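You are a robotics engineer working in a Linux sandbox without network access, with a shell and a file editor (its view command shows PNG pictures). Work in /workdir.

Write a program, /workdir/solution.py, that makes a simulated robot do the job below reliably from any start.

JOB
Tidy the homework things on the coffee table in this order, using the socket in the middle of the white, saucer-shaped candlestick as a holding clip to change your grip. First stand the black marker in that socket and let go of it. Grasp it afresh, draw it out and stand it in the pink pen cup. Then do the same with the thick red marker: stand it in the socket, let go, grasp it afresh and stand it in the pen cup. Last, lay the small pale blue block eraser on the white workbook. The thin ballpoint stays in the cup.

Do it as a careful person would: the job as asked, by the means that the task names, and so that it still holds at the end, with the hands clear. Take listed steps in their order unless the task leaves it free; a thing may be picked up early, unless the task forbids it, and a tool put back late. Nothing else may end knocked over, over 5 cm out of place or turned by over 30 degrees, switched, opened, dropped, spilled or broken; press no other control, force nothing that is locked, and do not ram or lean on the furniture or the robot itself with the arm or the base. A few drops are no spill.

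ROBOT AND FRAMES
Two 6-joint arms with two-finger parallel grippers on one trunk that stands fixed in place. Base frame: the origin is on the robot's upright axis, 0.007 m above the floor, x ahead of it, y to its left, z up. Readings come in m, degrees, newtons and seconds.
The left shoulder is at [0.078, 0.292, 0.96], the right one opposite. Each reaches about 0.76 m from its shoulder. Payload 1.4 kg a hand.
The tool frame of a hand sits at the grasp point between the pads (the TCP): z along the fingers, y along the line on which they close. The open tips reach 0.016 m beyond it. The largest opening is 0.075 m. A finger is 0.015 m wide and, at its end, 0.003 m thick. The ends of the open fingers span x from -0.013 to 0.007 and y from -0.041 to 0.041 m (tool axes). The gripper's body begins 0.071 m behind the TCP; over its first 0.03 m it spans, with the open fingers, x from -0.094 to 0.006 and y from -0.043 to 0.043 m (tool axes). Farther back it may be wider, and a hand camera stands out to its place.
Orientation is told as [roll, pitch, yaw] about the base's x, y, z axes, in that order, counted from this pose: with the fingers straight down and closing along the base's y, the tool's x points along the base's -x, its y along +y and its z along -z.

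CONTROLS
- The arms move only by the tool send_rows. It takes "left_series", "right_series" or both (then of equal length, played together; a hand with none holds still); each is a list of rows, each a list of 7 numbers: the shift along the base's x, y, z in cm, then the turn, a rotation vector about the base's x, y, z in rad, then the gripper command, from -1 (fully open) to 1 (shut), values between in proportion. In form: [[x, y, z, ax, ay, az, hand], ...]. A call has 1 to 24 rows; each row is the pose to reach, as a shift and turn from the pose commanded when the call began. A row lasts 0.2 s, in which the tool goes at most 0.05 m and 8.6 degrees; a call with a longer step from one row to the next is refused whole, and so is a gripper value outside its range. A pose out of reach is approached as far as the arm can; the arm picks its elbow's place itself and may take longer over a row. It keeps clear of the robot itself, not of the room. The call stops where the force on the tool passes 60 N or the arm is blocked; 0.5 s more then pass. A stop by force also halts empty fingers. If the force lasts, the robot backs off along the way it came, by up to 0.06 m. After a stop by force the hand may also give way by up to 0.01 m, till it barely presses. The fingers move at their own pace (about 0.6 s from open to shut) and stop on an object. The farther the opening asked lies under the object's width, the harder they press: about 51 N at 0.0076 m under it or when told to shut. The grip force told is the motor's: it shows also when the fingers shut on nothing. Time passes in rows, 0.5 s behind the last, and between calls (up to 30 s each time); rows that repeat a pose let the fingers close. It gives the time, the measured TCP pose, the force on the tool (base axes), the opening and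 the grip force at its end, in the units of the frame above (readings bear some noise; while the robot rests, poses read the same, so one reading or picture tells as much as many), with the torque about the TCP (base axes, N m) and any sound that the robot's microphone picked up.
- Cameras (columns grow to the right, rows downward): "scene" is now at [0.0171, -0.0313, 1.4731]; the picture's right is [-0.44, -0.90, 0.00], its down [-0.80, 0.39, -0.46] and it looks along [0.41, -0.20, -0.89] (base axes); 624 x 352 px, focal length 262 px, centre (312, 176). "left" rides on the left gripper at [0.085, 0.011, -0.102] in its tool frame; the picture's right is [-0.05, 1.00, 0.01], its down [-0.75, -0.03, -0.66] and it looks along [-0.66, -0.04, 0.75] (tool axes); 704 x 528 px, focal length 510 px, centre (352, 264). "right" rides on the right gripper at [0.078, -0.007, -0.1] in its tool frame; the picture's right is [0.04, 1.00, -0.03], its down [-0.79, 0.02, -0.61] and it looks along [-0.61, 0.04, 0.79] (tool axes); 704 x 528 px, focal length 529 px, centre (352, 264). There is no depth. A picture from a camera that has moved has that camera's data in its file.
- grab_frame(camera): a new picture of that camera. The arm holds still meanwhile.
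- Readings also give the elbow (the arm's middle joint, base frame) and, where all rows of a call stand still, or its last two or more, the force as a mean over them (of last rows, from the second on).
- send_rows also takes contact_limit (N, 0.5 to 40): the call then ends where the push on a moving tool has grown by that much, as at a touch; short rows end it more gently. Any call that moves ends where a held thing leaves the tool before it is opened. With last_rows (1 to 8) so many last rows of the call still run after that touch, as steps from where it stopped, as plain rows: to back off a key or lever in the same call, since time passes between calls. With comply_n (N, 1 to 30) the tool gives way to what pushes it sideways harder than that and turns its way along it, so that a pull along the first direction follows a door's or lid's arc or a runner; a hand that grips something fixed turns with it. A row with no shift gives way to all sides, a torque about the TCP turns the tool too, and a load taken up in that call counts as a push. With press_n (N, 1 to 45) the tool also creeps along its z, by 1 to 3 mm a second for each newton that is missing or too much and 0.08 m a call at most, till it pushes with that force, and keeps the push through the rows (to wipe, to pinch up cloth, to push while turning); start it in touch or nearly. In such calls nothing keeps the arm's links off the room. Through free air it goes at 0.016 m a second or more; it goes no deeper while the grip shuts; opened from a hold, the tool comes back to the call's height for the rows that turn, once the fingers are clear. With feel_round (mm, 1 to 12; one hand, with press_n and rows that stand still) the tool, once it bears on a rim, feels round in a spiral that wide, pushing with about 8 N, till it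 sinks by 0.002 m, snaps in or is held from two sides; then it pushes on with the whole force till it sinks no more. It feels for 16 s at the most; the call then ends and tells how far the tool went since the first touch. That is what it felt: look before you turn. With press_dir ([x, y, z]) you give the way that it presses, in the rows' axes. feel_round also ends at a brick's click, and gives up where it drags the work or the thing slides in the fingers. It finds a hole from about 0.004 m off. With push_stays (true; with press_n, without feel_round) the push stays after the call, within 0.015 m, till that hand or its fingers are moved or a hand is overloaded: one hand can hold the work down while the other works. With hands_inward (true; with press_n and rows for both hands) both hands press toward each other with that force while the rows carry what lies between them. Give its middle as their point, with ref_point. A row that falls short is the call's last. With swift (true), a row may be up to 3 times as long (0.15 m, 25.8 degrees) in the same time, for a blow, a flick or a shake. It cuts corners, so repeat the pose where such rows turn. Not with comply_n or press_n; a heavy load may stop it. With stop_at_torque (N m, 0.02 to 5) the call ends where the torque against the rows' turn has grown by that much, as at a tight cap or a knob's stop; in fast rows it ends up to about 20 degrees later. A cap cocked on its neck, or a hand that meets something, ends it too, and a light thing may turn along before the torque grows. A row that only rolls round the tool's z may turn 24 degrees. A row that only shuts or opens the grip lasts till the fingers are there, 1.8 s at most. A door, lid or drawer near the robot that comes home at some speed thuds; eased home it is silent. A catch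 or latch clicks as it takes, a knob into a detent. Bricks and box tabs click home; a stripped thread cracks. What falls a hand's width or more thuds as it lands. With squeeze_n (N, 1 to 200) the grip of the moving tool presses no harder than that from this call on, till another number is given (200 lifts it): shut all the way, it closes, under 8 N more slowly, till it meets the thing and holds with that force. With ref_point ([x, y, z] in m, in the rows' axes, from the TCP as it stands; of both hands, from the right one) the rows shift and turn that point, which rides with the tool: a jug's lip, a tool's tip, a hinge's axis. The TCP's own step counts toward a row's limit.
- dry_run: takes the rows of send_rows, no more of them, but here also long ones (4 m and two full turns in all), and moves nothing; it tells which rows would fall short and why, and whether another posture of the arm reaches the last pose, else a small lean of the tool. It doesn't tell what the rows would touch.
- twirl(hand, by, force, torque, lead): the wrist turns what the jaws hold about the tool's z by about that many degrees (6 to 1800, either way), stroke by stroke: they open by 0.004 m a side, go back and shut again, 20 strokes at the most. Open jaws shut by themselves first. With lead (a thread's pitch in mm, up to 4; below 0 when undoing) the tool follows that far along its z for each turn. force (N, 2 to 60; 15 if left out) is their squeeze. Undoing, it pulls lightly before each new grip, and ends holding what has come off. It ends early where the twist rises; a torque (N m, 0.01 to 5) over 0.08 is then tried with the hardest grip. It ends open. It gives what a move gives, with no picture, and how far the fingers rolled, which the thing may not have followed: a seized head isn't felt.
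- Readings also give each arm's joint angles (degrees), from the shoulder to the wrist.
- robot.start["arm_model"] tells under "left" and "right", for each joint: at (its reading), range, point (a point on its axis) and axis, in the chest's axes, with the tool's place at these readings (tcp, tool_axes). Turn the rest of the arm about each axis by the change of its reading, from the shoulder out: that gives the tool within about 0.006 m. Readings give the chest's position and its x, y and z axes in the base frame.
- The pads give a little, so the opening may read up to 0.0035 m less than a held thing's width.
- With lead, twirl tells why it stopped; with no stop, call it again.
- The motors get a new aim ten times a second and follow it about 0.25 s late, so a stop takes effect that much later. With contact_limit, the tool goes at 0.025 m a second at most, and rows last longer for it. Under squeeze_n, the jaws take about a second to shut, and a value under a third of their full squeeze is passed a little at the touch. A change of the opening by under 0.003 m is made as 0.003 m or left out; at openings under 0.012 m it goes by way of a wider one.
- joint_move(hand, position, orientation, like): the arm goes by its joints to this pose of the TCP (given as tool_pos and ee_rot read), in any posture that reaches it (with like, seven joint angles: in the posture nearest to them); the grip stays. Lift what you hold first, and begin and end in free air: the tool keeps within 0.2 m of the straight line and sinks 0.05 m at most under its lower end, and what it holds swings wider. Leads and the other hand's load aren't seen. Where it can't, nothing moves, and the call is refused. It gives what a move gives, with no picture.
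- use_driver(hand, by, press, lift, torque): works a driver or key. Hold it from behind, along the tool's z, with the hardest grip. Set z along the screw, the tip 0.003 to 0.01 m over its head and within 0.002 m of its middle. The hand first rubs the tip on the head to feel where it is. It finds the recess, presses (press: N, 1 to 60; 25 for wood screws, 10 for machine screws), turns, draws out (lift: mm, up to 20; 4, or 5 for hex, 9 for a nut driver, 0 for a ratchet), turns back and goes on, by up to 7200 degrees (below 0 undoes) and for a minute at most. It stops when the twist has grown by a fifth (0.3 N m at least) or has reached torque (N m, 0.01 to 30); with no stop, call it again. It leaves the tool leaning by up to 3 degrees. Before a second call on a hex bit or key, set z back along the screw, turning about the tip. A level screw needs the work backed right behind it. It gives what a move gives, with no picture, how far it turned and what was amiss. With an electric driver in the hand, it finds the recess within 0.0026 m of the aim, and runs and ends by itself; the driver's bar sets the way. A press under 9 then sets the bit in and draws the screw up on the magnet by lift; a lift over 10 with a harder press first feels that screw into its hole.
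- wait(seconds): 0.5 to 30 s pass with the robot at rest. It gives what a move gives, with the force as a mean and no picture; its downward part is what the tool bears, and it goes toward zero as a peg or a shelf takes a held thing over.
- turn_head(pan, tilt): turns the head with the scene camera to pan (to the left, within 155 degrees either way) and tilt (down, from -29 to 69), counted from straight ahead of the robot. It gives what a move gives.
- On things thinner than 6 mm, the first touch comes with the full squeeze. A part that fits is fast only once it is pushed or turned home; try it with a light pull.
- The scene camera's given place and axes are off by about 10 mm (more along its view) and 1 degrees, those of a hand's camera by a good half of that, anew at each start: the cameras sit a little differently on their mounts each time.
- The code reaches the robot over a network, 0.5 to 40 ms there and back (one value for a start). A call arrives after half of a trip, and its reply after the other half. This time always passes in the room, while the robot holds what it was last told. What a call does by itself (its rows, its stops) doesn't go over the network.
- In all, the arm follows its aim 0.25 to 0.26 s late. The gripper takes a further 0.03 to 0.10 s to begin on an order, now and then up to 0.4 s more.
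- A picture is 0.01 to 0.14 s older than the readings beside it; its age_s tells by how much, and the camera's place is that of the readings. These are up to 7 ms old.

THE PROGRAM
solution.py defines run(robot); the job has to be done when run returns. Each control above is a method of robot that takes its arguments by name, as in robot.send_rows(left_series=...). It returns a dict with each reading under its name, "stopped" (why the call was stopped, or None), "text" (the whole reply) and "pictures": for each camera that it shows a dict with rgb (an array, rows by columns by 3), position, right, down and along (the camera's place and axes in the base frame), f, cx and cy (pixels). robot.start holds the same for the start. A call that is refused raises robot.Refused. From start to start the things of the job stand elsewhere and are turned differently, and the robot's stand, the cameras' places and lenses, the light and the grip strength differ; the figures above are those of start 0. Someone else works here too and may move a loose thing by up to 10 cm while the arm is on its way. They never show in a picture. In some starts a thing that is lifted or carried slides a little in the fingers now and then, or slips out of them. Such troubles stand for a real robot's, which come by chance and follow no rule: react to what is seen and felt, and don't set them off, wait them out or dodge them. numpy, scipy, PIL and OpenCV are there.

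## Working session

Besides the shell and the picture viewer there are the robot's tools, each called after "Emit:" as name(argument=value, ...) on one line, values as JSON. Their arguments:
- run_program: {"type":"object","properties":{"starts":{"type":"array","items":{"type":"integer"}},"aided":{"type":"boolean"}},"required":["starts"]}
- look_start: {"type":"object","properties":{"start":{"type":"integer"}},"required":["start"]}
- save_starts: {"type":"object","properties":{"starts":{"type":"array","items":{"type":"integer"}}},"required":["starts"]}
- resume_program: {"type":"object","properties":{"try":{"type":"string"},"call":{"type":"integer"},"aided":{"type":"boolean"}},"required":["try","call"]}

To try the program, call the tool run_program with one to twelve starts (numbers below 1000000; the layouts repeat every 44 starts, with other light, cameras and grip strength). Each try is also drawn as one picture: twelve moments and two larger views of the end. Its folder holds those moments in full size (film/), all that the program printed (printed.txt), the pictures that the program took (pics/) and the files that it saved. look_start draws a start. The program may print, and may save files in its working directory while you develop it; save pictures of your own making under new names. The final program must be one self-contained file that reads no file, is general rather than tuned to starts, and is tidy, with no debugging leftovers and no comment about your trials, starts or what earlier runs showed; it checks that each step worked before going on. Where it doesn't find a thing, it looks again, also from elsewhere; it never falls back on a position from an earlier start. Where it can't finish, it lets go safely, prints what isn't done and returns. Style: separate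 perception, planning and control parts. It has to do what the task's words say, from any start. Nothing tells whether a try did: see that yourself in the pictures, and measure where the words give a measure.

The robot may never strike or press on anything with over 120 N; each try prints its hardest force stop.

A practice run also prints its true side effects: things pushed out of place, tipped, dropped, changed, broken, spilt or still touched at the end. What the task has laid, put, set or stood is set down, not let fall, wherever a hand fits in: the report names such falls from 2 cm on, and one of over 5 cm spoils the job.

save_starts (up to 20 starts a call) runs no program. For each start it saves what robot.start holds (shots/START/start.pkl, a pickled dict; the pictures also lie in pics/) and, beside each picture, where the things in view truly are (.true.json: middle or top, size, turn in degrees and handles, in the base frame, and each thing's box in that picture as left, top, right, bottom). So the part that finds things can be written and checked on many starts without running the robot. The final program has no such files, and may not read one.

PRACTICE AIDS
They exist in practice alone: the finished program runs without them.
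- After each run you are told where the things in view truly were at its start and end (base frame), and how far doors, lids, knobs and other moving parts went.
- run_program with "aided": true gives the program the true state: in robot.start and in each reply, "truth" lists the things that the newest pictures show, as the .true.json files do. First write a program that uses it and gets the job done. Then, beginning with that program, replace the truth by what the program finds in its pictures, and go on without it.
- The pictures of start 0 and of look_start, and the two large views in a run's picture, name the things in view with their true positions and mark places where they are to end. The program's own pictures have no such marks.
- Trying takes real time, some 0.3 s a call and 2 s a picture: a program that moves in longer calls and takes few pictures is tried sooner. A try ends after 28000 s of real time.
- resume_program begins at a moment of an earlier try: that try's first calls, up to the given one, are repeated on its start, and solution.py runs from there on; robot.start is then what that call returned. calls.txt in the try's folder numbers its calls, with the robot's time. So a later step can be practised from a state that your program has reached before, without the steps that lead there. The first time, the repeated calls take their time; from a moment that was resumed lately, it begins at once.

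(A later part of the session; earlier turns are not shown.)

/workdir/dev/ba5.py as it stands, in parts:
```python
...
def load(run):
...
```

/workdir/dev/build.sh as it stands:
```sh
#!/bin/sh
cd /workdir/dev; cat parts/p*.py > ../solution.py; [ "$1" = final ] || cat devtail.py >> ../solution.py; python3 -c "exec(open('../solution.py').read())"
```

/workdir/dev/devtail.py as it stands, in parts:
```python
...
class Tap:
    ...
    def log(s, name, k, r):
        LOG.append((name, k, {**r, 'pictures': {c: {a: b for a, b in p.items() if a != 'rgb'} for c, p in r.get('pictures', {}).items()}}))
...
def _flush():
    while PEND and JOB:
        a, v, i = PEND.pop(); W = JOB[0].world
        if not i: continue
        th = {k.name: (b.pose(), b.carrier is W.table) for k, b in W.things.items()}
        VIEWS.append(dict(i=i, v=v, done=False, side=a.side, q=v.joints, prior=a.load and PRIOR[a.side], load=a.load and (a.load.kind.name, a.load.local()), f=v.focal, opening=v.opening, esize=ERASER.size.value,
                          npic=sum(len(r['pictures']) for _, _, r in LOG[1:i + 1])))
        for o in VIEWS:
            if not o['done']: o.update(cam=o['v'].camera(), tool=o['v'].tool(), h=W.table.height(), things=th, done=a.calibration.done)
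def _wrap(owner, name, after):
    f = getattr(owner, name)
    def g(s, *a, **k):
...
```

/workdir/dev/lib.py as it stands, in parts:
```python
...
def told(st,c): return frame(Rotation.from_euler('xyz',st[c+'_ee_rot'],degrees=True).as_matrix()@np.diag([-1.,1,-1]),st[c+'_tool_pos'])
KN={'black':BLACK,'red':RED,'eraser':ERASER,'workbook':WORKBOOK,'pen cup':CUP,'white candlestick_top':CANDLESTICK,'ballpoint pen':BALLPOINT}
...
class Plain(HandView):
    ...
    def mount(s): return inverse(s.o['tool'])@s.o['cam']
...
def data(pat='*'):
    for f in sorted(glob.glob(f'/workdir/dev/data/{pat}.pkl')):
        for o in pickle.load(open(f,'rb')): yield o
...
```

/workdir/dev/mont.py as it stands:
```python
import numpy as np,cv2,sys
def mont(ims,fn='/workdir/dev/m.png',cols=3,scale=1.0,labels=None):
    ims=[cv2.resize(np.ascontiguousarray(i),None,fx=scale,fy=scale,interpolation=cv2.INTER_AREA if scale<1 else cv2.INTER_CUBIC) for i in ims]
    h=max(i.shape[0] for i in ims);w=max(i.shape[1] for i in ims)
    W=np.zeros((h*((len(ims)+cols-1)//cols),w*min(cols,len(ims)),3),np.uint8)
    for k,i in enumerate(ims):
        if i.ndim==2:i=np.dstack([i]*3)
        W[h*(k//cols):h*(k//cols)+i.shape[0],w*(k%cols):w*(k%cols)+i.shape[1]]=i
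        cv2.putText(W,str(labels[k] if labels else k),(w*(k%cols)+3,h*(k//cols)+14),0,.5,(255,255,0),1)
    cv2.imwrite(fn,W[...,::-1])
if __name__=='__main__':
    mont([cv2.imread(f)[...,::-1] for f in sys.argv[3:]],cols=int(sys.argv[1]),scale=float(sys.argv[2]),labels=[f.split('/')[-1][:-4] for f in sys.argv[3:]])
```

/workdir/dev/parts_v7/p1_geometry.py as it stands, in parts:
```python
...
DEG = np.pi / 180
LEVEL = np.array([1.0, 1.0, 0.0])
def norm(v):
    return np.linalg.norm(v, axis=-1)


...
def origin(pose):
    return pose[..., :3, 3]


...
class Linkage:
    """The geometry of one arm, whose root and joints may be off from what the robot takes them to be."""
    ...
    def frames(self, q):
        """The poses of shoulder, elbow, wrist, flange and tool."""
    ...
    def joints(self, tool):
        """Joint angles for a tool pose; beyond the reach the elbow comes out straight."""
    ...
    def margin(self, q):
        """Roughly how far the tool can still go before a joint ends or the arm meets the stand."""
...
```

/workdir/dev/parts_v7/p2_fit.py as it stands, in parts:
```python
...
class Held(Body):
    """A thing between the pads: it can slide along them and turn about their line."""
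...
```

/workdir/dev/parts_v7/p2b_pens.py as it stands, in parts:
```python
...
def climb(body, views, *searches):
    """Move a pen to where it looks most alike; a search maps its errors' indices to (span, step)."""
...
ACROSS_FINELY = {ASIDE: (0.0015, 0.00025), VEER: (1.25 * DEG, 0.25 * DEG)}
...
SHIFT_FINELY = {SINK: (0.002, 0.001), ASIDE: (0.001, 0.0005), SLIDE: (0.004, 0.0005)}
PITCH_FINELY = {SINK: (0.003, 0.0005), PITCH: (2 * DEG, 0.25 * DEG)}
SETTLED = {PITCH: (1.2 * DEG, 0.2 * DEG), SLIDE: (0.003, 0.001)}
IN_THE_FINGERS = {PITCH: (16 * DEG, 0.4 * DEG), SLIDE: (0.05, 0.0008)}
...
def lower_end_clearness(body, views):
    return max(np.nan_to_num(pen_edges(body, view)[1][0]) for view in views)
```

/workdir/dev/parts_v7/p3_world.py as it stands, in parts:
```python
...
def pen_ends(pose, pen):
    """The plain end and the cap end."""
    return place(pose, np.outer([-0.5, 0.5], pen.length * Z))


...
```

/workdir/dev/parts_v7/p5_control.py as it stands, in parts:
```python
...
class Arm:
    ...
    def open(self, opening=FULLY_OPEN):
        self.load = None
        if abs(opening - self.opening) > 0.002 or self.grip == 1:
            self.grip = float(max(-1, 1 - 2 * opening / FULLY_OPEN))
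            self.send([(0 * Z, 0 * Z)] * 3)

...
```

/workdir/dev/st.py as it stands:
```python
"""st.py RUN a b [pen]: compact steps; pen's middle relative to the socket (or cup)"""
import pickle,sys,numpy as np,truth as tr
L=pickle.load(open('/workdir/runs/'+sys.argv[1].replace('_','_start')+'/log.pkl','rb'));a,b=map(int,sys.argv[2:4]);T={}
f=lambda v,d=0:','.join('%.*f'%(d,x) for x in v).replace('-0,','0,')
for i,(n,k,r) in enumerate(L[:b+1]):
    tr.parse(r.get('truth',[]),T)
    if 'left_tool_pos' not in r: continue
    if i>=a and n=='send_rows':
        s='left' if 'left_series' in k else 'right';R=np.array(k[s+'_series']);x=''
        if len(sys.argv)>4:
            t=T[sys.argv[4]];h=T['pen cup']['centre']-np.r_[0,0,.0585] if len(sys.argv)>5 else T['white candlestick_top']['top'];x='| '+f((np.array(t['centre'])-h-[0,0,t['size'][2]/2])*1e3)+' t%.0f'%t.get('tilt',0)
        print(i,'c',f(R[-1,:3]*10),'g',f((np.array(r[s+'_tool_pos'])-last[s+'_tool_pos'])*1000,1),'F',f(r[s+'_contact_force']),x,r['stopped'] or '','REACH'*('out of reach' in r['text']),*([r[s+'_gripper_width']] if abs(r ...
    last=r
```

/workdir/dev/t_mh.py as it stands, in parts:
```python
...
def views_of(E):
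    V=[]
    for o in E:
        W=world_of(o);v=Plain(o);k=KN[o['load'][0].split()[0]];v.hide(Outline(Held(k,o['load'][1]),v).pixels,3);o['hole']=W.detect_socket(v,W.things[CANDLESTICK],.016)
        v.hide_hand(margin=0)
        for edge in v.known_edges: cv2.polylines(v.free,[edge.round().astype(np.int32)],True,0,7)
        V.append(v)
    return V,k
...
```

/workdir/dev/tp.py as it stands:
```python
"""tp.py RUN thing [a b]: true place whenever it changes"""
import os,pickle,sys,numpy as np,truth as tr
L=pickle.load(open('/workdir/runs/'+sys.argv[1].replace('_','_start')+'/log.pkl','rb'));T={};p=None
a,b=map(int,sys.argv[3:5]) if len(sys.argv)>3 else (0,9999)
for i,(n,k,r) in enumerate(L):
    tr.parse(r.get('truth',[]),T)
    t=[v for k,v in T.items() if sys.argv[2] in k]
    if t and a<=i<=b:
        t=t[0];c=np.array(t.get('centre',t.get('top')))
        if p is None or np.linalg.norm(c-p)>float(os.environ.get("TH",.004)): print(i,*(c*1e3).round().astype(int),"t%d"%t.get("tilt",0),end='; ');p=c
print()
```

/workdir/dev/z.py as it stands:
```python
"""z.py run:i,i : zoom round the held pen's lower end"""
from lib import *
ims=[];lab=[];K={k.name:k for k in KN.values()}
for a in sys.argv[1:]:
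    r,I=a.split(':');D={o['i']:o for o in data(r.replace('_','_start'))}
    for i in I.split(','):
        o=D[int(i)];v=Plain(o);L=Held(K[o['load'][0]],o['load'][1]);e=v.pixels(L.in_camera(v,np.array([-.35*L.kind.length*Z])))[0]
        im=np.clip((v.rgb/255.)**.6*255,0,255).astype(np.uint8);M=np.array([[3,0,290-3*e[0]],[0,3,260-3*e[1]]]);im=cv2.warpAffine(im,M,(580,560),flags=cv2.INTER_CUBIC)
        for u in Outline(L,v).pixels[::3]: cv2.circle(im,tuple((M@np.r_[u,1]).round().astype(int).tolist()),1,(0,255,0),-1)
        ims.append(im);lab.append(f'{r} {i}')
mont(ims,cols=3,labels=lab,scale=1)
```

View /workdir/dev/m.png

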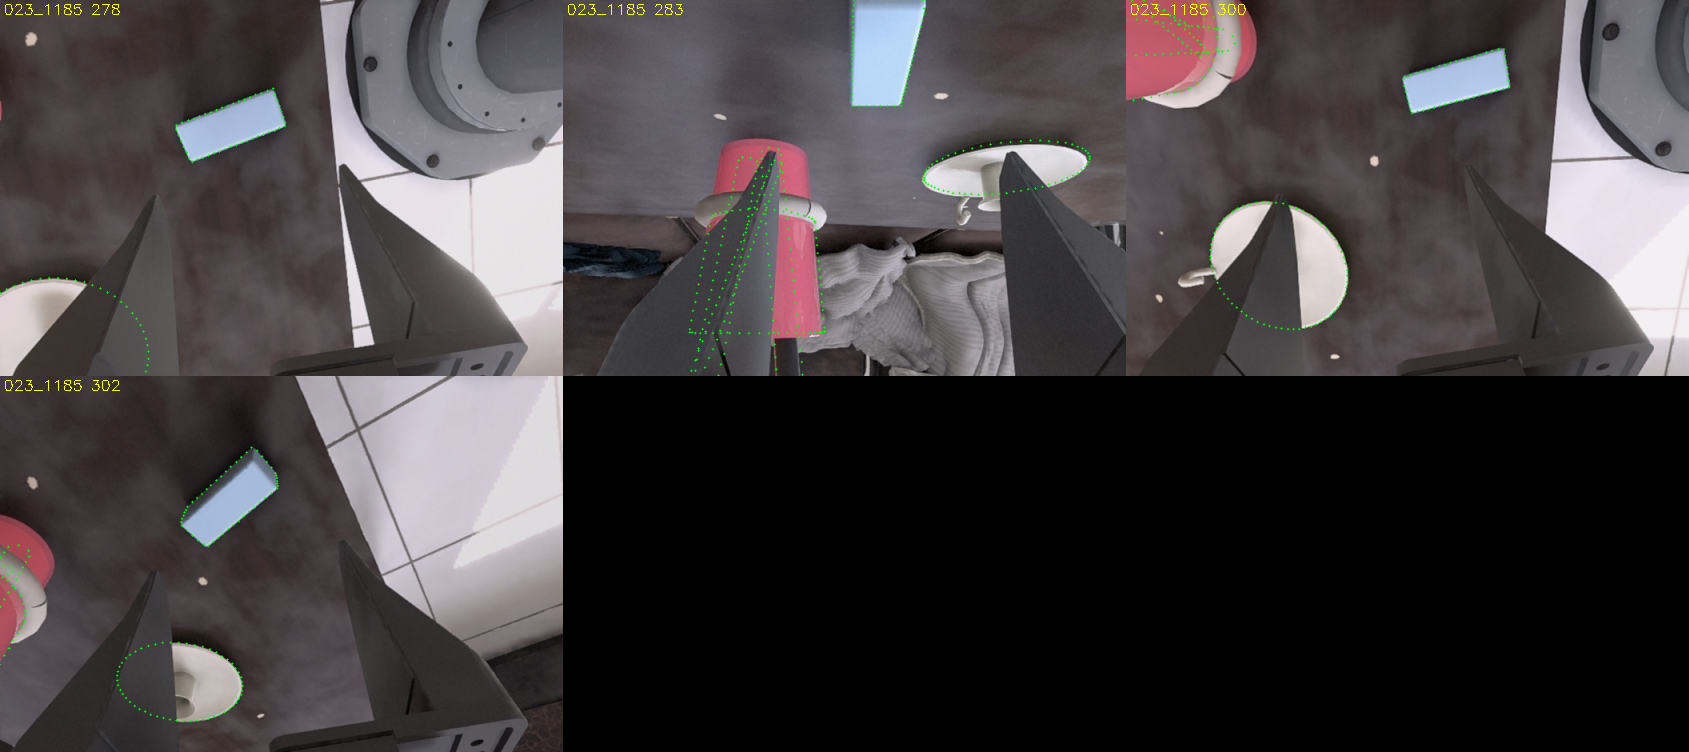

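```bash
cd /workdir/dev; export OMP_NUM_THREADS=1; cat > /tmp/a.py <<'EOF'
import sys;sys.path.insert(0,'/workdir/dev')
from lib import *
L=pickle.load(open('/workdir/runs/023_start1185/log.pkl','rb'));K=Linkage('right')
for i in list(range(279,294))+list(range(408,415)):
    n,k,r=L[i]
    if 'right_tool_pos' not in r: continue
    q=K.joints(told(r,'right'));F=K.frames(q)
    print(i,n[:4],q/DEG,'m%.0f'%(K.margin(q)*1e3),r['right_contact_force'],'elb',origin(F[1])*1e3,'wr',origin(F[2])*1e3)
print(L[290][2]['text'][:700]);print(L[411][2]['text'][:600]);print(L[413][2]['text'][:500])
EOF
python3 /tmp/a.py
```

```text
279 send [-47.   19.9 106.8  37.   -1.5   3.5] m80 [4.0, -3.0, -0.4] elb [ 135.  -380.3 1208.2] wr [ 273.  -528.2 1057.7]
280 send [-47.   19.9 106.8  37.   -1.5   3.5] m80 [2.7, -2.9, -0.1] elb [ 135.  -380.3 1208.2] wr [ 273.  -528.2 1057.7]
281 send [ 27.5  66.   68.8  16.1 -15.7  29.5] m88 [-4.9, -3.1, 3.6] elb [ 291.7 -179.4 1067.3] wr [450.4 -96.7 889.5]
282 send [ 49.9  94.6  44.6   7.6 -20.4  34. ] m37 [-2.8, -3.4, 4.1] elb [242.4 -83.4 939. ] wr [348.6  42.8 748.2]
284 send [ 49.9  94.7  44.2   7.9 -20.5  34. ] m36 [-3.0, -4.2, 3.5] elb [242.3 -83.4 938.5] wr [349.1  43.6 748.5]
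285 send [ 48.8 102.5  32.3  11.4 -19.9  33. ] m18 [-4.4, -4.7, 5.6] elb [243.1 -91.1 903. ] wr [361.1  43.5 725.4]
286 send [ 48.9 106.3  27.6  12.3 -19.9  32.7] m13 [-6.9, -7.9, 9.1] elb [239.7 -93.9 885.9] wr [359.1  43.  711. ]
287 send [ 49.  113.3  15.6  17.3 -19.9  32.6] m3 [-3.2, -4.0, 4.6] elb [ 232.3 -102.   855.6] wr [361.1  46.2 697.3]
288 send [ 48.9 114.7  13.1  18.4 -20.   32.5] m1 [-1.3, -2.6, 3.3] elb [ 230.9 -104.2  849.8] wr [362.   45.9 695.2]
289 send [ 49.1 115.4  12.5  18.6 -20.   32.5] m1 [-4.8, -7.2, 8.5] elb [ 229.3 -104.7  846.8] wr [359.8  45.8 692.1]
290 send [ 49.2 115.3  10.4  19.3 -20.   32.4] m0 [-3.5, -4.3, 8.2] elb [ 229.  -104.3  847. ] wr [362.9  50.7 699.9]
291 send [ 49.4 113.3  18.   16.6 -20.   33.1] m4 [3.6, 4.5, -6.5] elb [ 230.7 -100.5  855.7] wr [353.9  43.4 689.2]
292 send [ 48.7  93.9  42.8   9.8 -19.8  32.6] m34 [3.0, 4.3, -5.2] elb [247.2 -87.2 941.9] wr [361.5  42.7 758.5]
293 send [ 48.7  93.9  42.6  10.  -19.7  32.6] m33 [3.1, 3.6, -4.5] elb [247.2 -87.2 941.8] wr [361.7  42.9 758.6]
408 send [ 48.8 115.5  10.   20.3 -19.8  32.5] m-0 [-2.5, -3.2, 5.0] elb [ 230.1 -105.5  846.5] wr [365.3  49.1 700.2]
409 send [ 48.9 115.6   6.8  21.3 -19.9  32.7] m-1 [-1.4, -2.2, 5.9] elb [ 229.6 -105.4  846.1] wr [369.5  55.2 711. ]
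410 send [ 49.2 115.3   8.8  18.7 -20.7  32.8] m-0 [1.8, 2.5, 3.9] elb [ 228.9 -104.   847.3] wr [365.3  54.2 705.9]
411 send [ 49.5 115.7   8.4  18.4 -21.4  32.9] m-1 [0.7, 2.3, 5.8] elb [ 227.3 -103.9  845.3] wr [362.8  54.9 703.8]
412 send [ 49.8 114.2  12.2  16.1 -21.4  33.1] m1 [4.7, 7.4, 0.0] elb [ 228.5 -100.9  852. ] wr [359.8  54.3 702.6]
413 send [ 48.4 101.1  35.6   9.4 -19.3  32.6] m23 [1.1, 0.8, -1.4] elb [245.4 -91.4 909.4] wr [360.4  38.1 726. ]
414 send [ 48.9 115.2  14.3  16.3 -19.7  32.6] m2 [-6.8, -6.5, 7.9] elb [ 230.  -104.9  847.5] wr [357.9  41.9 687.1]
t: 499.9
left_tool_pos: [0.2737, 0.5358, 0.8043]
left_ee_rot: [0.0, -11.3, 51.8]
left_contact_force: [2.8, 1.8, -1.5]
left_ft_torque: [0.01, -0.03, 0.04]
left_gripper_width: 0.0751
left_grip_force: 0.0
left_joint angles: [-48.0, 21.5, 0.0, 120.7, 26.5, 90.7, 3.8]
left_elbow: [0.1379, 0.3869, 1.2059]
right_tool_pos: [0.4587, 0.1086, 0.4834]
right_ee_rot: [5.3, -39.4, 8.5]
right_contact_force: [-3.5, -4.3, 8.2]
right_ft_torque: [-0.02, -0.07, 0.03]
right_gripper_width: 0.0449
right_grip_force: 0.1
right_joint angles: [49.2, 115.5, 0.0, 23.8, 5.7, 110.0, 32.5]
right_elbow: [0.229, -0.104, 0.847]
right joints allow a turn about the tool's z of: [80.0, 0.0]
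chest position: [0.0001, 0.0002, 0.9599
t: 789.6
left_tool_pos: [0.2729, 0.5354, 0.8031]
left_ee_rot: [-0.2, -11.5, 51.4]
left_contact_force: [2.4, 1.8, -0.5]
left_ft_torque: [0.01, -0.03, 0.01]
left_gripper_width: 0.0751
left_grip_force: 0.0
left_joint angles: [-48.1, 21.4, 0.0, 121.3, 25.8, 90.5, 3.3]
left_elbow: [0.1381, 0.3872, 1.2058]
right_tool_pos: [0.4668, 0.1174, 0.4927]
right_ee_rot: [6.7, -41.9, 6.7]
right_contact_force: [0.7, 2.3, 5.8]
right_ft_torque: [-0.28, 0.07, -0.11]
right_gripper_width: 0.0449
right_grip_force: 0.1
right_joint angles: [49.5, 115.4, 0.0, 22.9, 4.2, 111.4, 32.9]
right_elbow: [0.2282, -0.103, 0.8472]
t: 792.7
left_tool_pos: [0.2729, 0.5354, 0.8031]
left_ee_rot: [-0.2, -11.5, 51.4]
left_contact_force: [2.3, 3.1, -1.1]
left_ft_torque: [-0.08, -0.02, 0.02]
left_gripper_width: 0.0751
left_grip_force: 0.0
left_joint angles: [-48.1, 21.4, 0.0, 121.3, 25.8, 90.5, 3.3]
left_elbow: [0.1381, 0.3872, 1.2058]
right_tool_pos: [0.453, 0.0932, 0.5073]
right_ee_rot: [5.1, -38.2, 8.1]
right_contact_force: [1.1, 0.8, -1.4]
right_ft_torque: [0.03, 0.02, -0.01]
right_gripper_width: 0.0449
right_grip_force: 0.0
```

View /workdir/runs/023_start1185/film.png

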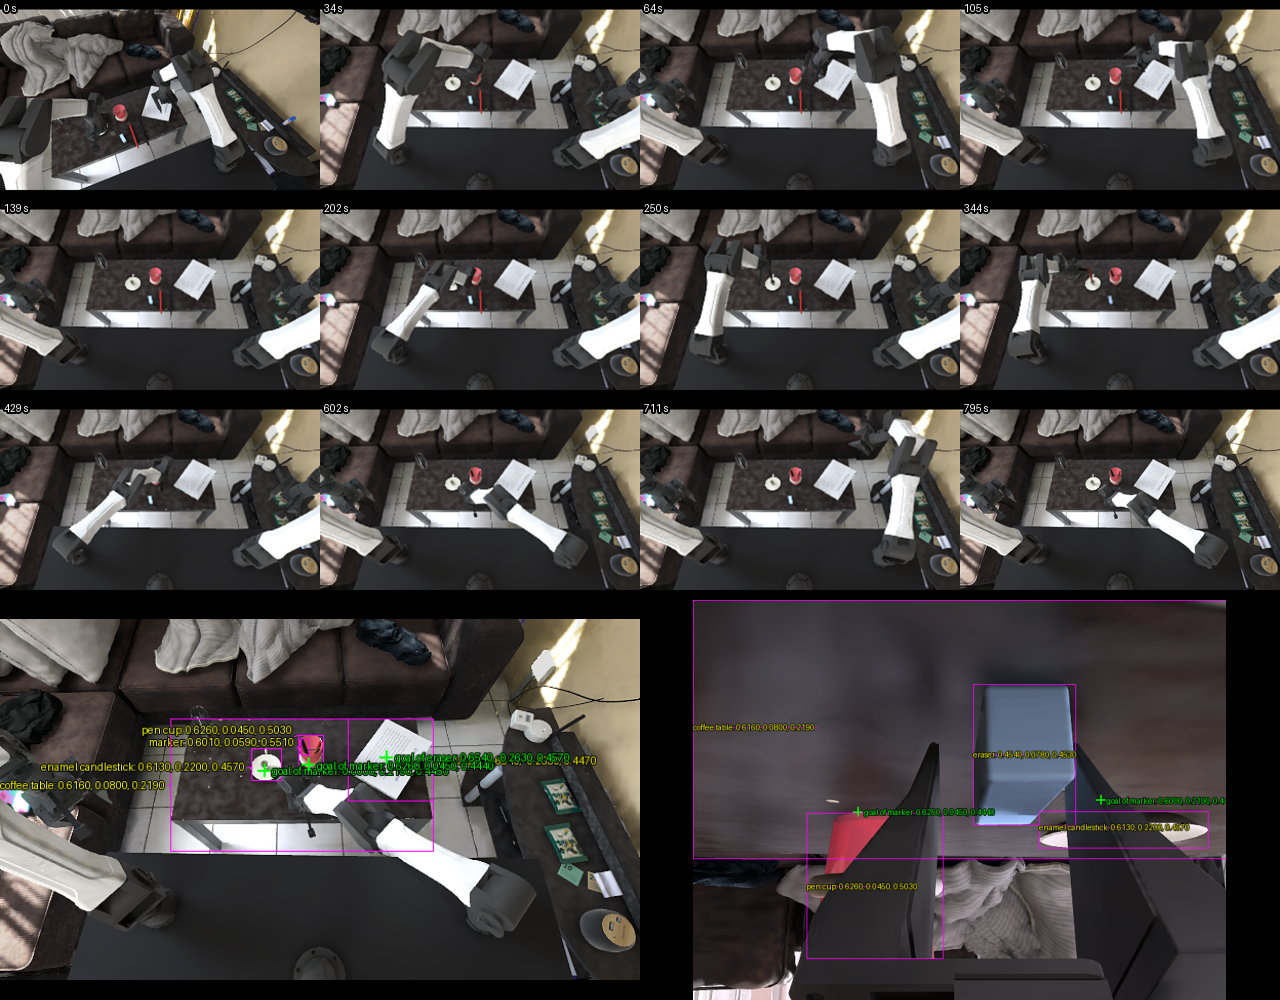

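View /workdir/runs/023_start1231/pics/341_right.png

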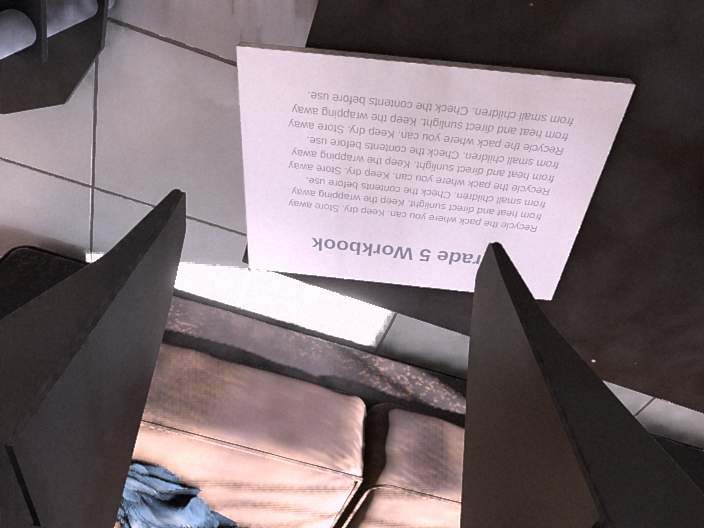

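```bash
cd /workdir/dev; export OMP_NUM_THREADS=1; python3 - <<'EOF'
s=open('devtail.py').read()
s=s.replace("things=th, done=a.calibration.done)\n","things=th, done=a.calibration.done)\n            if o['done']: o['v'] = None\n")
open('devtail.py','w').write(s)
EOF
python3 ev.py 023_41 0 420; python3 tp.py 023_41 "white cand"; cat s6.py; python3 s6.py '023*' 2>&1 | tail -40
```

```text
45 ds(bp cup) 0.76; 49 plan_pick(black)>0.0077 left; 58 td(left 0.0080)>-0.0046; 63 grasp(left black); 74 mh(black:0.00) 0.31 t1; 77 mh(black:0.00) 0.32 t5; 80 mh(black:0.00) 0.27 t7; 83 td(left lean0)>0.0037; 92 td(left lean0)>0.0030; 101 td(left lean0)>0.0031; 110 td(left lean0)>0.0034; 127 td(left lean0)>-0.0009; 146 td(left lean0)>-0.0006; 182 td(left lean0)>-0.0007; 202 td(left lean0)>-0.0008; 220 td(left lean0)>-0.0007; 237 td(left lean0)>-0.0008; 255 td(left lean0)>-0.0009; 273 td(left lean0)>-0.0006; 292 td(left lean0)>-0.0007; 314 mh(black:0.27) 0.27 t2; 317 mh(black:0.27) 0.29 t2; 320 mh(black:0.27) 0.30 t2; 322 td(left lean0)>0.0020; 331 td(left lean0)>0.0018; 340 td(left lean0)>0.0015; 349 td(left lean0)>0.0013; 366 td(left lean0)>-0.0023; 376 td(left lean0)>0.0016; 393 td(left lean0)>-0.0023; 406 ds(black cs) 0.55 t0; 412 ds(bp cup) 0.78; 412 plan_regrasp(black)>0.0051 left; 419 grasp(left black); 
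0 601 219 445 t0; 135 596 220 445 t0; 154 588 224 445 t0; 171 581 225 445 t0; 228 576 225 445 t0; 
from lib import *
rows={}
for o in data(sys.argv[1]):
    if not o['load'] or o['load'][0]=='eraser': continue
    W=world_of(o);n=o['load'][0].split()[0];k=KN[n];cs=W.things[CANDLESTICK];P=o['tool']@o['load'][1];e=pen_ends(P,k)[0]-cs.position()
    if norm(e*LEVEL)>.03 or e[2]>.058: continue
    v=Plain(o);L=Held(k,o['load'][1]);v.hide(Outline(L,v).pixels,3);f=W.detect_socket(v,cs,.016)
    if not f: continue
    a=f.position()
    tm=tpos(o['T'],n)-tpos(o['T'],'white candlestick_top');bm=origin(P)-a-SOCKET_FLOOR*Z;d=tm-bm;h=unit(axis(o['tool'],2)*LEVEL)
    pr=o['prior'][0];ang=lambda H:np.degrees(np.arctan2(H[0,2],-H[2,2]))
    print('%s %s %d sl%.0f h%.0f dp%+.1f | z%+.0f al%+.1f sd%+.1f tilt %d/%.1f'%(o['run'][9:],n[0],o['i'],ang(pr),L.grip()[2,3]*1e3,ang(o['load'][1])-ang(pr),d[2]*1e3,d@h*1e3,d@np.cross(Z,h)*1e3,o['T'][n].get('tilt',0),np.degrees(np.arccos(P[2,2]))))
1001 b 68 sl67 h130 dp+0.0 | z+1 al-3.8 sd-0.6 tilt 0/0.6
1001 r 171 sl62 h102 dp+0.2 | z-0 al+0.4 sd-0.0 tilt 0/0.5
1047 b 79 sl63 h132 dp-0.2 | z+0 al-2.2 sd-0.1 tilt 0/0.3
1047 r 181 sl56 h104 dp-1.2 | z+1 al+0.8 sd+1.0 tilt 1/0.4
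1093 b 79 sl63 h131 dp-0.2 | z+0 al-2.2 sd-0.1 tilt 0/0.0
1093 r 182 sl56 h103 dp-0.4 | z-1 al+0.0 sd-0.5 tilt 1/0.9
1139 b 77 sl56 h132 dp-0.2 | z-3 al+2.0 sd+0.1 tilt 1/0.5
1139 r 234 sl56 h127 dp-0.4 | z+2 al+0.5 sd-0.3 tilt 0/0.4
1185 b 91 sl56 h128 dp-0.9 | z-6 al+1.1 sd+0.9 tilt 1/0.3
1185 r 192 sl56 h146 dp-0.4 | z+1 al-1.1 sd-2.4 tilt 2/2.9
1277 b 111 sl49 h165 dp-0.8 | z+3 al+1.2 sd+0.5 tilt 3/3.0
1277 r 254 sl57 h104 dp-0.4 | z-0 al-0.5 sd+0.2 tilt 1/0.8
41 b 80 sl56 h131 dp-0.8 | z-1 al+3.0 sd-0.1 tilt 7/7.3
41 b 320 sl56 h130 dp-1.2 | z-3 al+3.9 sd-1.0 tilt 2/0.4
41 r 490 sl62 h101 dp-1.2 | z+1 al+0.9 sd+0.4 tilt 0/0.5
61 r 368 sl61 h138 dp-1.0 | z+1 al-0.1 sd-1.3 tilt 1/0.2
621 b 84 sl62 h134 dp-1.2 | z+0 al-1.7 sd-0.1 tilt 0/0.3
621 r 188 sl62 h102 dp-1.0 | z-1 al-1.5 sd-0.1 tilt 0/0.3
712 b 78 sl68 h150 dp-0.2 | z+0 al+1.7 sd+0.4 tilt 3/2.9
712 r 218 sl55 h138 dp-1.2 | z+0 al-0.6 sd+0.2 tilt 1/0.5
```

```bash
cd /workdir/dev; export OMP_NUM_THREADS=1; python3 st.py 023_41 78 156 black | awk '{print}' | cut -c1-70 | paste - - | column -t -s$'\t'; python3 st.py 023_41 318 342 black | cut -c1-70 | paste - - | column -t -s$'\t'; python3 - <<'EOF'
import sys;sys.path.insert(0,'/workdir/dev')
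from lib import *
for o in data('023_start41'):
    if o['i'] in(74,77,80,320): print(o['q']/DEG)
EOF
```

```text
[-26.1  83.5  55.3  20.9  52.6 113.7]
[-27.3  91.2  49.8  16.3  57.1 114.9]
[-26.5  97.4  43.6  14.5  58.4 117.1]
[-27.   94.4  44.4  28.9  53.7 102.1]bash: column: command not found
bash: column: command not found
```

```bash
cd /workdir/dev; export OMP_NUM_THREADS=1; python3 st.py 023_41 78 156 black | cut -c1-70 | awk 'NR<=26 || (NR>=46 && NR<=62)'; python3 z.py 023_41:68,70,72,74,77,80
```

```text
78 c 8,12,-14 g 7.5,8.1,-15.0 F -5,2,4 | 7,4,58 t7  
79 c -3,1,-10 g -4.4,2.2,-8.1 F -5,2,4 | 2,6,50 t7  
81 c 8,-4,30 g 4.4,-1.9,19.4 F 3,-3,-5 | 5,1,68 t2  
82 c -9,-1,-36 g -3.9,-0.8,-25.5 F -2,2,1 | 2,3,42 t2  
83 c 1,-2,-5 g 1.9,-1.4,-3.3 F -3,2,4 | 4,1,40 t2  
84 c -1,0,-2 g -1.2,0.6,-3.0 F -5,3,4 | 3,2,36 t2  
85 c 0,0,-3 g -0.3,0.0,-2.5 F -1,0,2 | 2,2,34 t1  
86 c 0,0,-3 g -0.2,-0.3,-2.9 F -7,5,7 | 3,2,31 t1  
87 c 0,0,-3 g -1.2,1.2,-3.8 F -2,2,4 | 1,3,28 t1  
88 c 1,0,-3 g 1.3,-0.8,-1.9 F -5,3,5 | 2,2,26 t2  
89 c 0,0,-3 g 3.0,-1.3,-0.3 F -5,3,6 | 6,0,26 t2  
90 c 7,-1,52 g -1.8,1.9,34.3 F 6,-4,-6 | 3,2,59 t1  
91 c -12,-1,-25 g -5.5,-2.2,-12.8 F -2,3,3 | -2,0,46 t2  
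92 c 0,-3,-8 g 1.2,-3.1,-8.3 F -3,3,4 | -1,-2,38 t2  
93 c 0,0,-2 g -0.5,0.3,-2.0 F -5,3,4 | -1,-2,36 t2  
94 c 0,0,-3 g 1.2,-0.5,-2.5 F 0,1,-1 | 0,-3,33 t2  
95 c -1,0,-3 g -0.5,-0.1,-2.4 F -4,3,4 | 0,-3,31 t2  
96 c 0,0,-3 g -0.9,0.5,-2.7 F -3,3,5 | -1,-2,29 t2  
97 c 0,0,-3 g 0.6,-0.7,-2.8 F -1,2,0 | -1,-3,26 t2  
98 c 0,0,-3 g 0.4,-0.2,0.0 F 1,0,-1 | 0,-3,26 t2  
99 c 7,-1,52 g -0.8,2.7,35.8 F 6,-3,-6 | -2,-2,61 t2  
100 c 3,15,-30 g 6.9,11.3,-15.7 F -3,1,4 | 5,8,46 t1  
101 c 1,-7,-5 g 3.2,-4.6,-5.6 F -4,2,4 | 9,6,40 t2  
102 c -1,0,-3 g -0.4,-0.4,-3.9 F -4,3,5 | 9,6,36 t2  
103 c -1,0,-3 g -1.0,0.2,-2.5 F -5,3,5 | 8,6,34 t2  
104 c 0,0,-3 g 0.5,0.1,-2.5 F -4,4,5 | 8,6,32 t2  
124 c 0,0,-3 g 1.0,-0.2,-1.8 F -4,3,5 | -3,3,26 t1  
125 c 0,0,-3 g 0.0,-0.3,-3.0 F -7,4,7 | -2,3,23 t1  
126 c 0,0,-3 g -0.7,1.5,-4.4 F -4,3,4 | -4,3,19 t1  
127 c 0,0,-3 g 1.7,0.1,-2.2 F -2,1,4 | -2,2,17 t1  
128 c 0,0,-2 g -1.0,-0.4,-2.7 F -6,3,5 | -3,3,14 t1  
129 c 0,0,-5 g -0.7,0.9,-3.6 F -7,4,8 | -3,3,10 t1  
130 c 0,0,-3 g 0.0,-0.5,-4.0 F -4,2,4 | -3,3,7 t1  
131 c 0,0,-3 g 0.8,-0.3,-1.8 F -5,3,6 | -2,2,6 t1  
132 c 0,0,-3 g 0.3,0.5,-3.5 F -4,2,5 | -2,2,2 t1  
133 c 0,0,-3 g 0.2,0.0,-1.4 F -4,2,6 | -2,2,1 t1  
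134 c 0,0,-3 g 1.2,-0.8,0.0 F -3,1,4 | 0,2,1 t1  
135 c 8,-2,52 g -1.8,3.0,33.8 F 4,-4,-5 | 0,3,33 t1  
136 c -11,-1,34 g -8.9,1.8,37.1 F 4,-2,-4 | -8,7,70 t2  
137 c -7,1,-35 g 0.0,-2.1,-25.3 F -4,3,4 | -7,5,45 t2  
138 c -2,0,-7 g -1.3,-0.8,-6.7 F -3,2,4 | -9,5,39 t2  
139 c -1,0,-2 g -0.9,0.6,-1.8 F -4,3,4 | -9,5,37 t2  
140 c 0,0,-3 g -0.8,0.7,-4.1 F -3,2,5 | -10,6,33 t1  
```

View /workdir/dev/m.png

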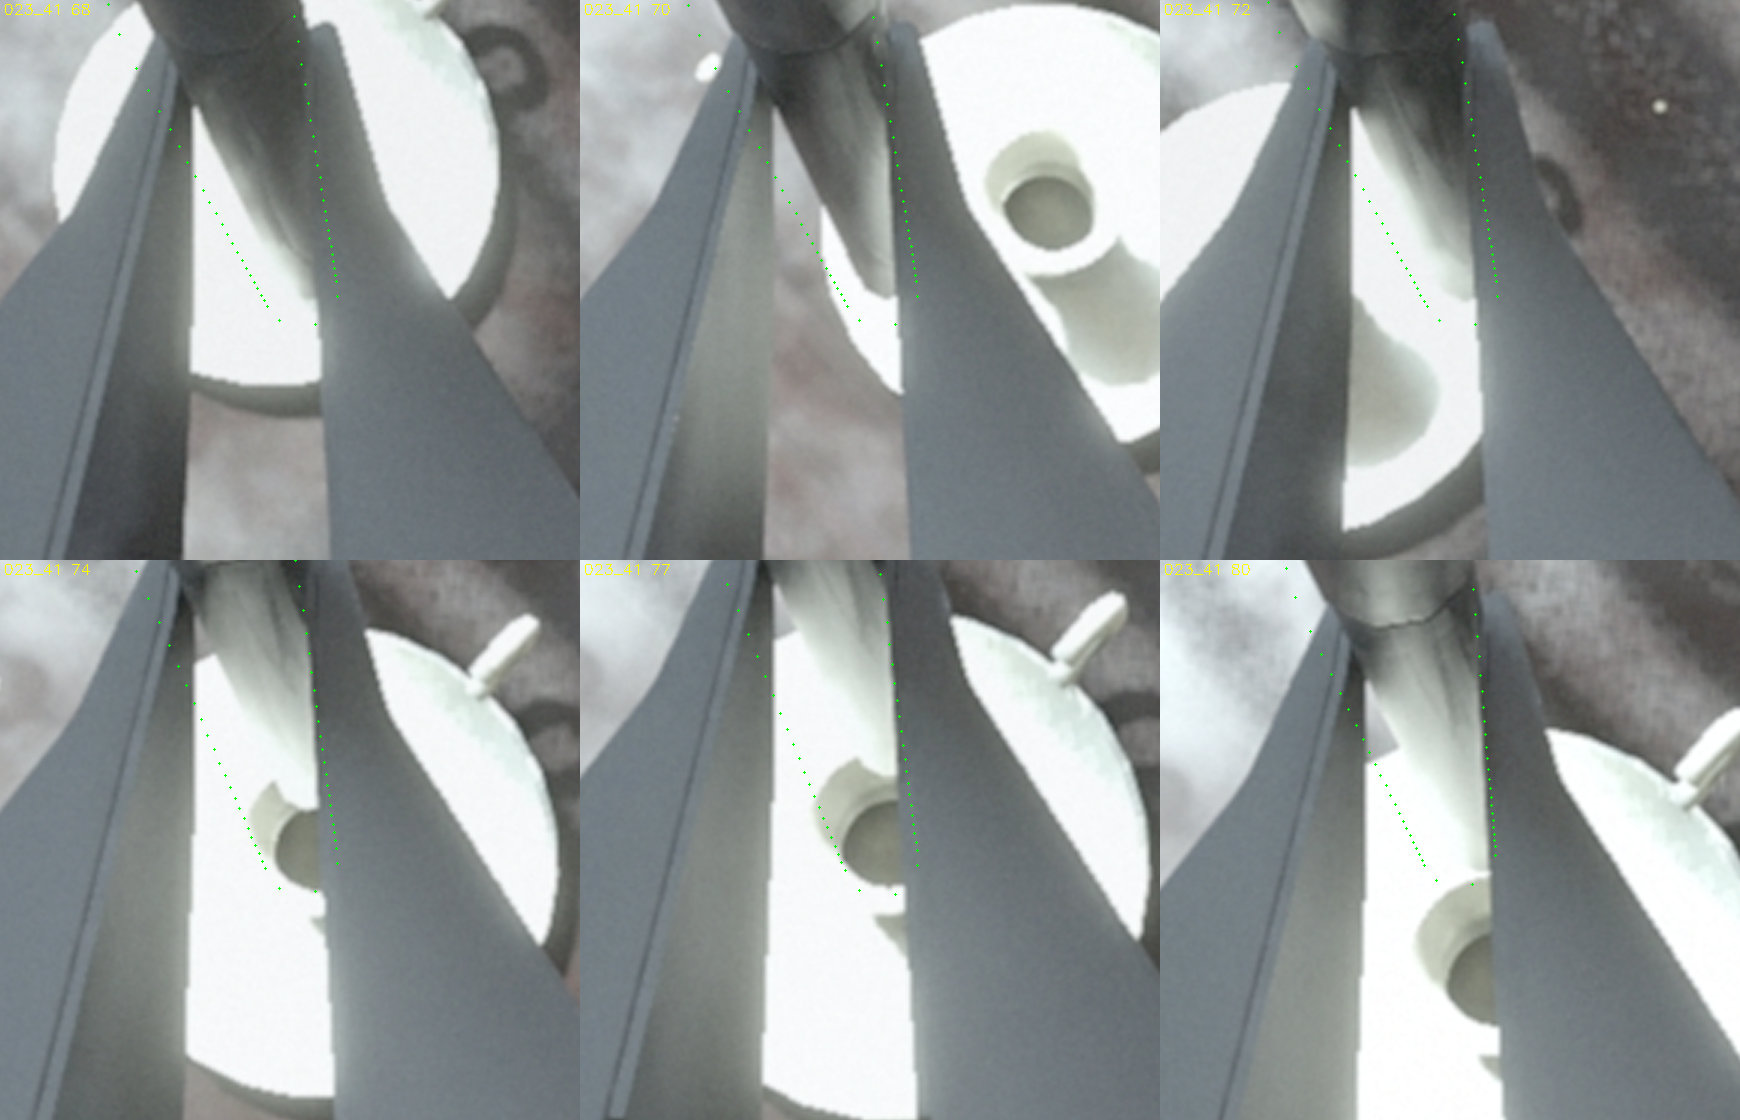

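```bash
cd /workdir/dev; export OMP_NUM_THREADS=1; cat > t_mh2.py <<'EOF'
from lib import *
from t_mh import views_of
def episodes(pat):
    cur=[];seen=set()
    for o in data(pat):
        ok=o['load'] and o['load'][0]!='eraser' and 'candlestick' in o['things']
        if ok:
            k=KN[o['load'][0].split()[0]];P=o['tool']@o['load'][1];e=pen_ends(P,k)[0]-origin(o['things']['candlestick'][0]);ok=norm(e*LEVEL)<.07 and e[2]<.13 and P[2,2]>.9
        if ok and (not cur or (cur[-1]['run']==o['run'] and cur[-1]['prior'][1]==o['prior'][1])): cur.append(o)
        else:
            if len(cur)>=3 and (cur[0]['run'],cur[0]['prior'][1]) not in seen: seen.add((cur[0]['run'],cur[0]['prior'][1]));yield cur[:6 if cur[0]['run']>'023' else 3]
            cur=[o] if ok else []
if __name__=='__main__':
  for E in episodes(sys.argv[1]):
    V,k=views_of(E);H=E[0]['prior'][0];views=V
    st=climb(Held(k,H),views,ACROSS_FINELY,SETTLED,ACROSS_FINELY);sl=climb(Held(k,H),views,ACROSS_FINELY,IN_THE_FINGERS,ACROSS_FINELY,PITCH_FINELY,SHIFT_FINELY)
    f=lambda b:'%.2f e%.2f %s'%(b.score,lower_end_clearness(b,views),b.error.value[:5]*[1e3,1e3,1e3,57,57])
    print(E[0]['run'][1:3]+'_'+E[0]['run'][9:],k.name[0],E[0]['i'],E[0]['side'][0],'%.1f'%(E[0]['opening']*1e3),f(st),'|',f(sl),'cam',origin(V[0].mount())*1e3)
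EOF
python3 t_mh2.py '023*'; python3 z.py 023_1001:56,58,60 023_1047:67,69,71
```

```text
23_1001 b 56 r 12.9 0.53 e0.86 [ 0.   0.2  0.  -0.2  0. ] | 0.53 e0.90 [ 0.   0.2 -0.4 -0.2  0.2] cam [  86.    -5.9 -108.2]
23_1001 r 159 r 12.5 0.54 e0.87 [ 0.   0.2  0.   0.2 -0.2] | 0.54 e0.88 [0.  0.2 0.4 0.2 0. ] cam [  85.5   -6.1 -108.2]
23_1047 b 67 l 12.5 0.52 e0.85 [ 0.  -0.2  2.  -0.   0.4] | 0.53 e0.87 [-0.5  0.   0.7 -0.   0.4] cam [  83.     1.9 -107.7]
23_1047 r 169 l 12.5 0.55 e0.82 [ 0.  -0.2 -1.  -0.   1.2] | 0.56 e0.78 [-0.5 -0.2 -1.2 -0.   1.2] cam [  83.     1.7 -107.9]
23_1093 b 67 l 13.0 0.53 e0.85 [ 0.   0.   0.  -0.   0.2] | 0.52 e0.86 [ 0.   0.   0.4 -0.   0.6] cam [ 71.    1.1 -95. ]
23_1093 r 170 l 13.0 0.55 e0.87 [0.  0.2 0.  0.2 0.4] | 0.55 e0.83 [ 0.   0.2 -0.4 -0.   0. ] cam [ 71.2   1.4 -94.5]
23_1139 b 65 l 12.7 0.39 e0.63 [0.  0.  2.  0.2 0.2] | 0.40 e0.62 [-0.5  0.   1.2  0.2  0.1] cam [ 75.1  11.1 -99. ]
23_1139 r 222 l 12.6 0.60 e0.71 [ 0.  -0.2 -3.   0.2  0.4] | 0.60 e0.78 [ 0.  -0.2 -2.8  0.2  0.8] cam [ 75.   11.3 -99.4]
23_1185 b 79 l 12.9 0.38 e0.64 [ 0.  -0.8  0.  -1.   0.2] | 0.46 e0.75 [-0.5  0.8  6.  -0.2  0.9] cam [  86.2   11.3 -108.2]
23_1185 r 180 l 14.3 0.58 e0.78 [ 0.   0.  -1.  -0.2  0.4] | 0.59 e0.76 [ 0.   0.  -1.2 -0.2  0.8] cam [  86.4   11.1 -108. ]
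23_1277 b 99 r 14.3 0.42 e0.66 [ 0.   0.5  1.  -0.2  0.8] | 0.42 e0.66 [ 0.   0.5  1.2 -0.2  0.8] cam [ 68.7  -9.7 -91.9]
23_1277 r 242 l 12.6 0.55 e0.81 [ 0.  -0.5  0.   0.5  0.4] | 0.55 e0.81 [ 0.  -0.5 -0.4  0.2  0.4] cam [ 80.3  -0.1 -98.1]
23_41 b 68 l 12.8 0.27 e0.62 [ 0.   0.2  3.  -1.2  0.8] | 0.28 e0.54 [-0.5  0.2  3.1 -1.2  1. ] cam [  94.8   14.1 -106.9]
23_41 r 478 l 13.1 0.47 e0.70 [ 0.   1.2  1.  -0.2  1.2] | 0.53 e0.76 [-0.5  1.   0.4 -0.2  1.4] cam [  94.5   14.2 -107. ]
23_61 b 134 l 13.7 0.18 e0.09 [ 0.  -0.2  0.  -0.5 -0.2] | 0.31 e0.51 [-0.5 -0.5 -0.4 -1.2  6.9] cam [ 71.   -0.8 -93.6]
23_61 r 356 l 13.7 0.64 e0.81 [ 0.  0.  2. -1.  1.] | 0.67 e0.83 [-1.   0.   1.5 -1.   1. ] cam [ 71.2  -0.3 -93.3]
23_621 b 72 l 12.6 0.48 e0.78 [ 0.   0.  -3.   0.2  1.2] | 0.48 e0.78 [ 0.   0.  -2.8  0.2  1.2] cam [ 71.6   3.1 -97.1]
23_621 r 176 l 12.6 0.59 e0.79 [0.  0.  2.  0.2 1. ] | 0.60 e0.79 [-1.   0.   0.5  0.2  0.9] cam [ 71.3   3.4 -96.9]
23_712 b 66 l 12.6 0.35 e0.00 [0.  0.  1.  0.5 0.2] | 0.45 e0.00 [-4.5 -0.5 -1.6  0.7  1.3] cam [  81.5   16.6 -100.6]
23_712 r 206 l 13.6 0.50 e0.00 [0.  0.2 3.  0.5 1. ] | 0.52 e0.00 [-1.  -0.2  0.3  0.5  1.4] cam [  81.3   16.8 -100.8]
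23_943 b 68 l 8.8 0.25 e0.00 [ 0.   0.   1.  -0.  -0.4] | 0.25 e0.00 [-0.5  0.   0.4 -0.  -0.6] cam [ 85.9  -3.9 -96.2]
23_943 b 131 l 13.6 0.50 e0.71 [ 0.   0.   1.  -1.   0.6] | 0.51 e0.69 [-0.5  0.   1.2 -1.   0.8] cam [ 86.2  -3.2 -95.8]
23_943 r 281 l 12.9 0.45 e0.59 [ 0.  -0.2  3.  -0.   0.8] | 0.55 e0.74 [-2.   0.   1.7  0.2  1.4] cam [ 86.2  -3.4 -96.4]
```

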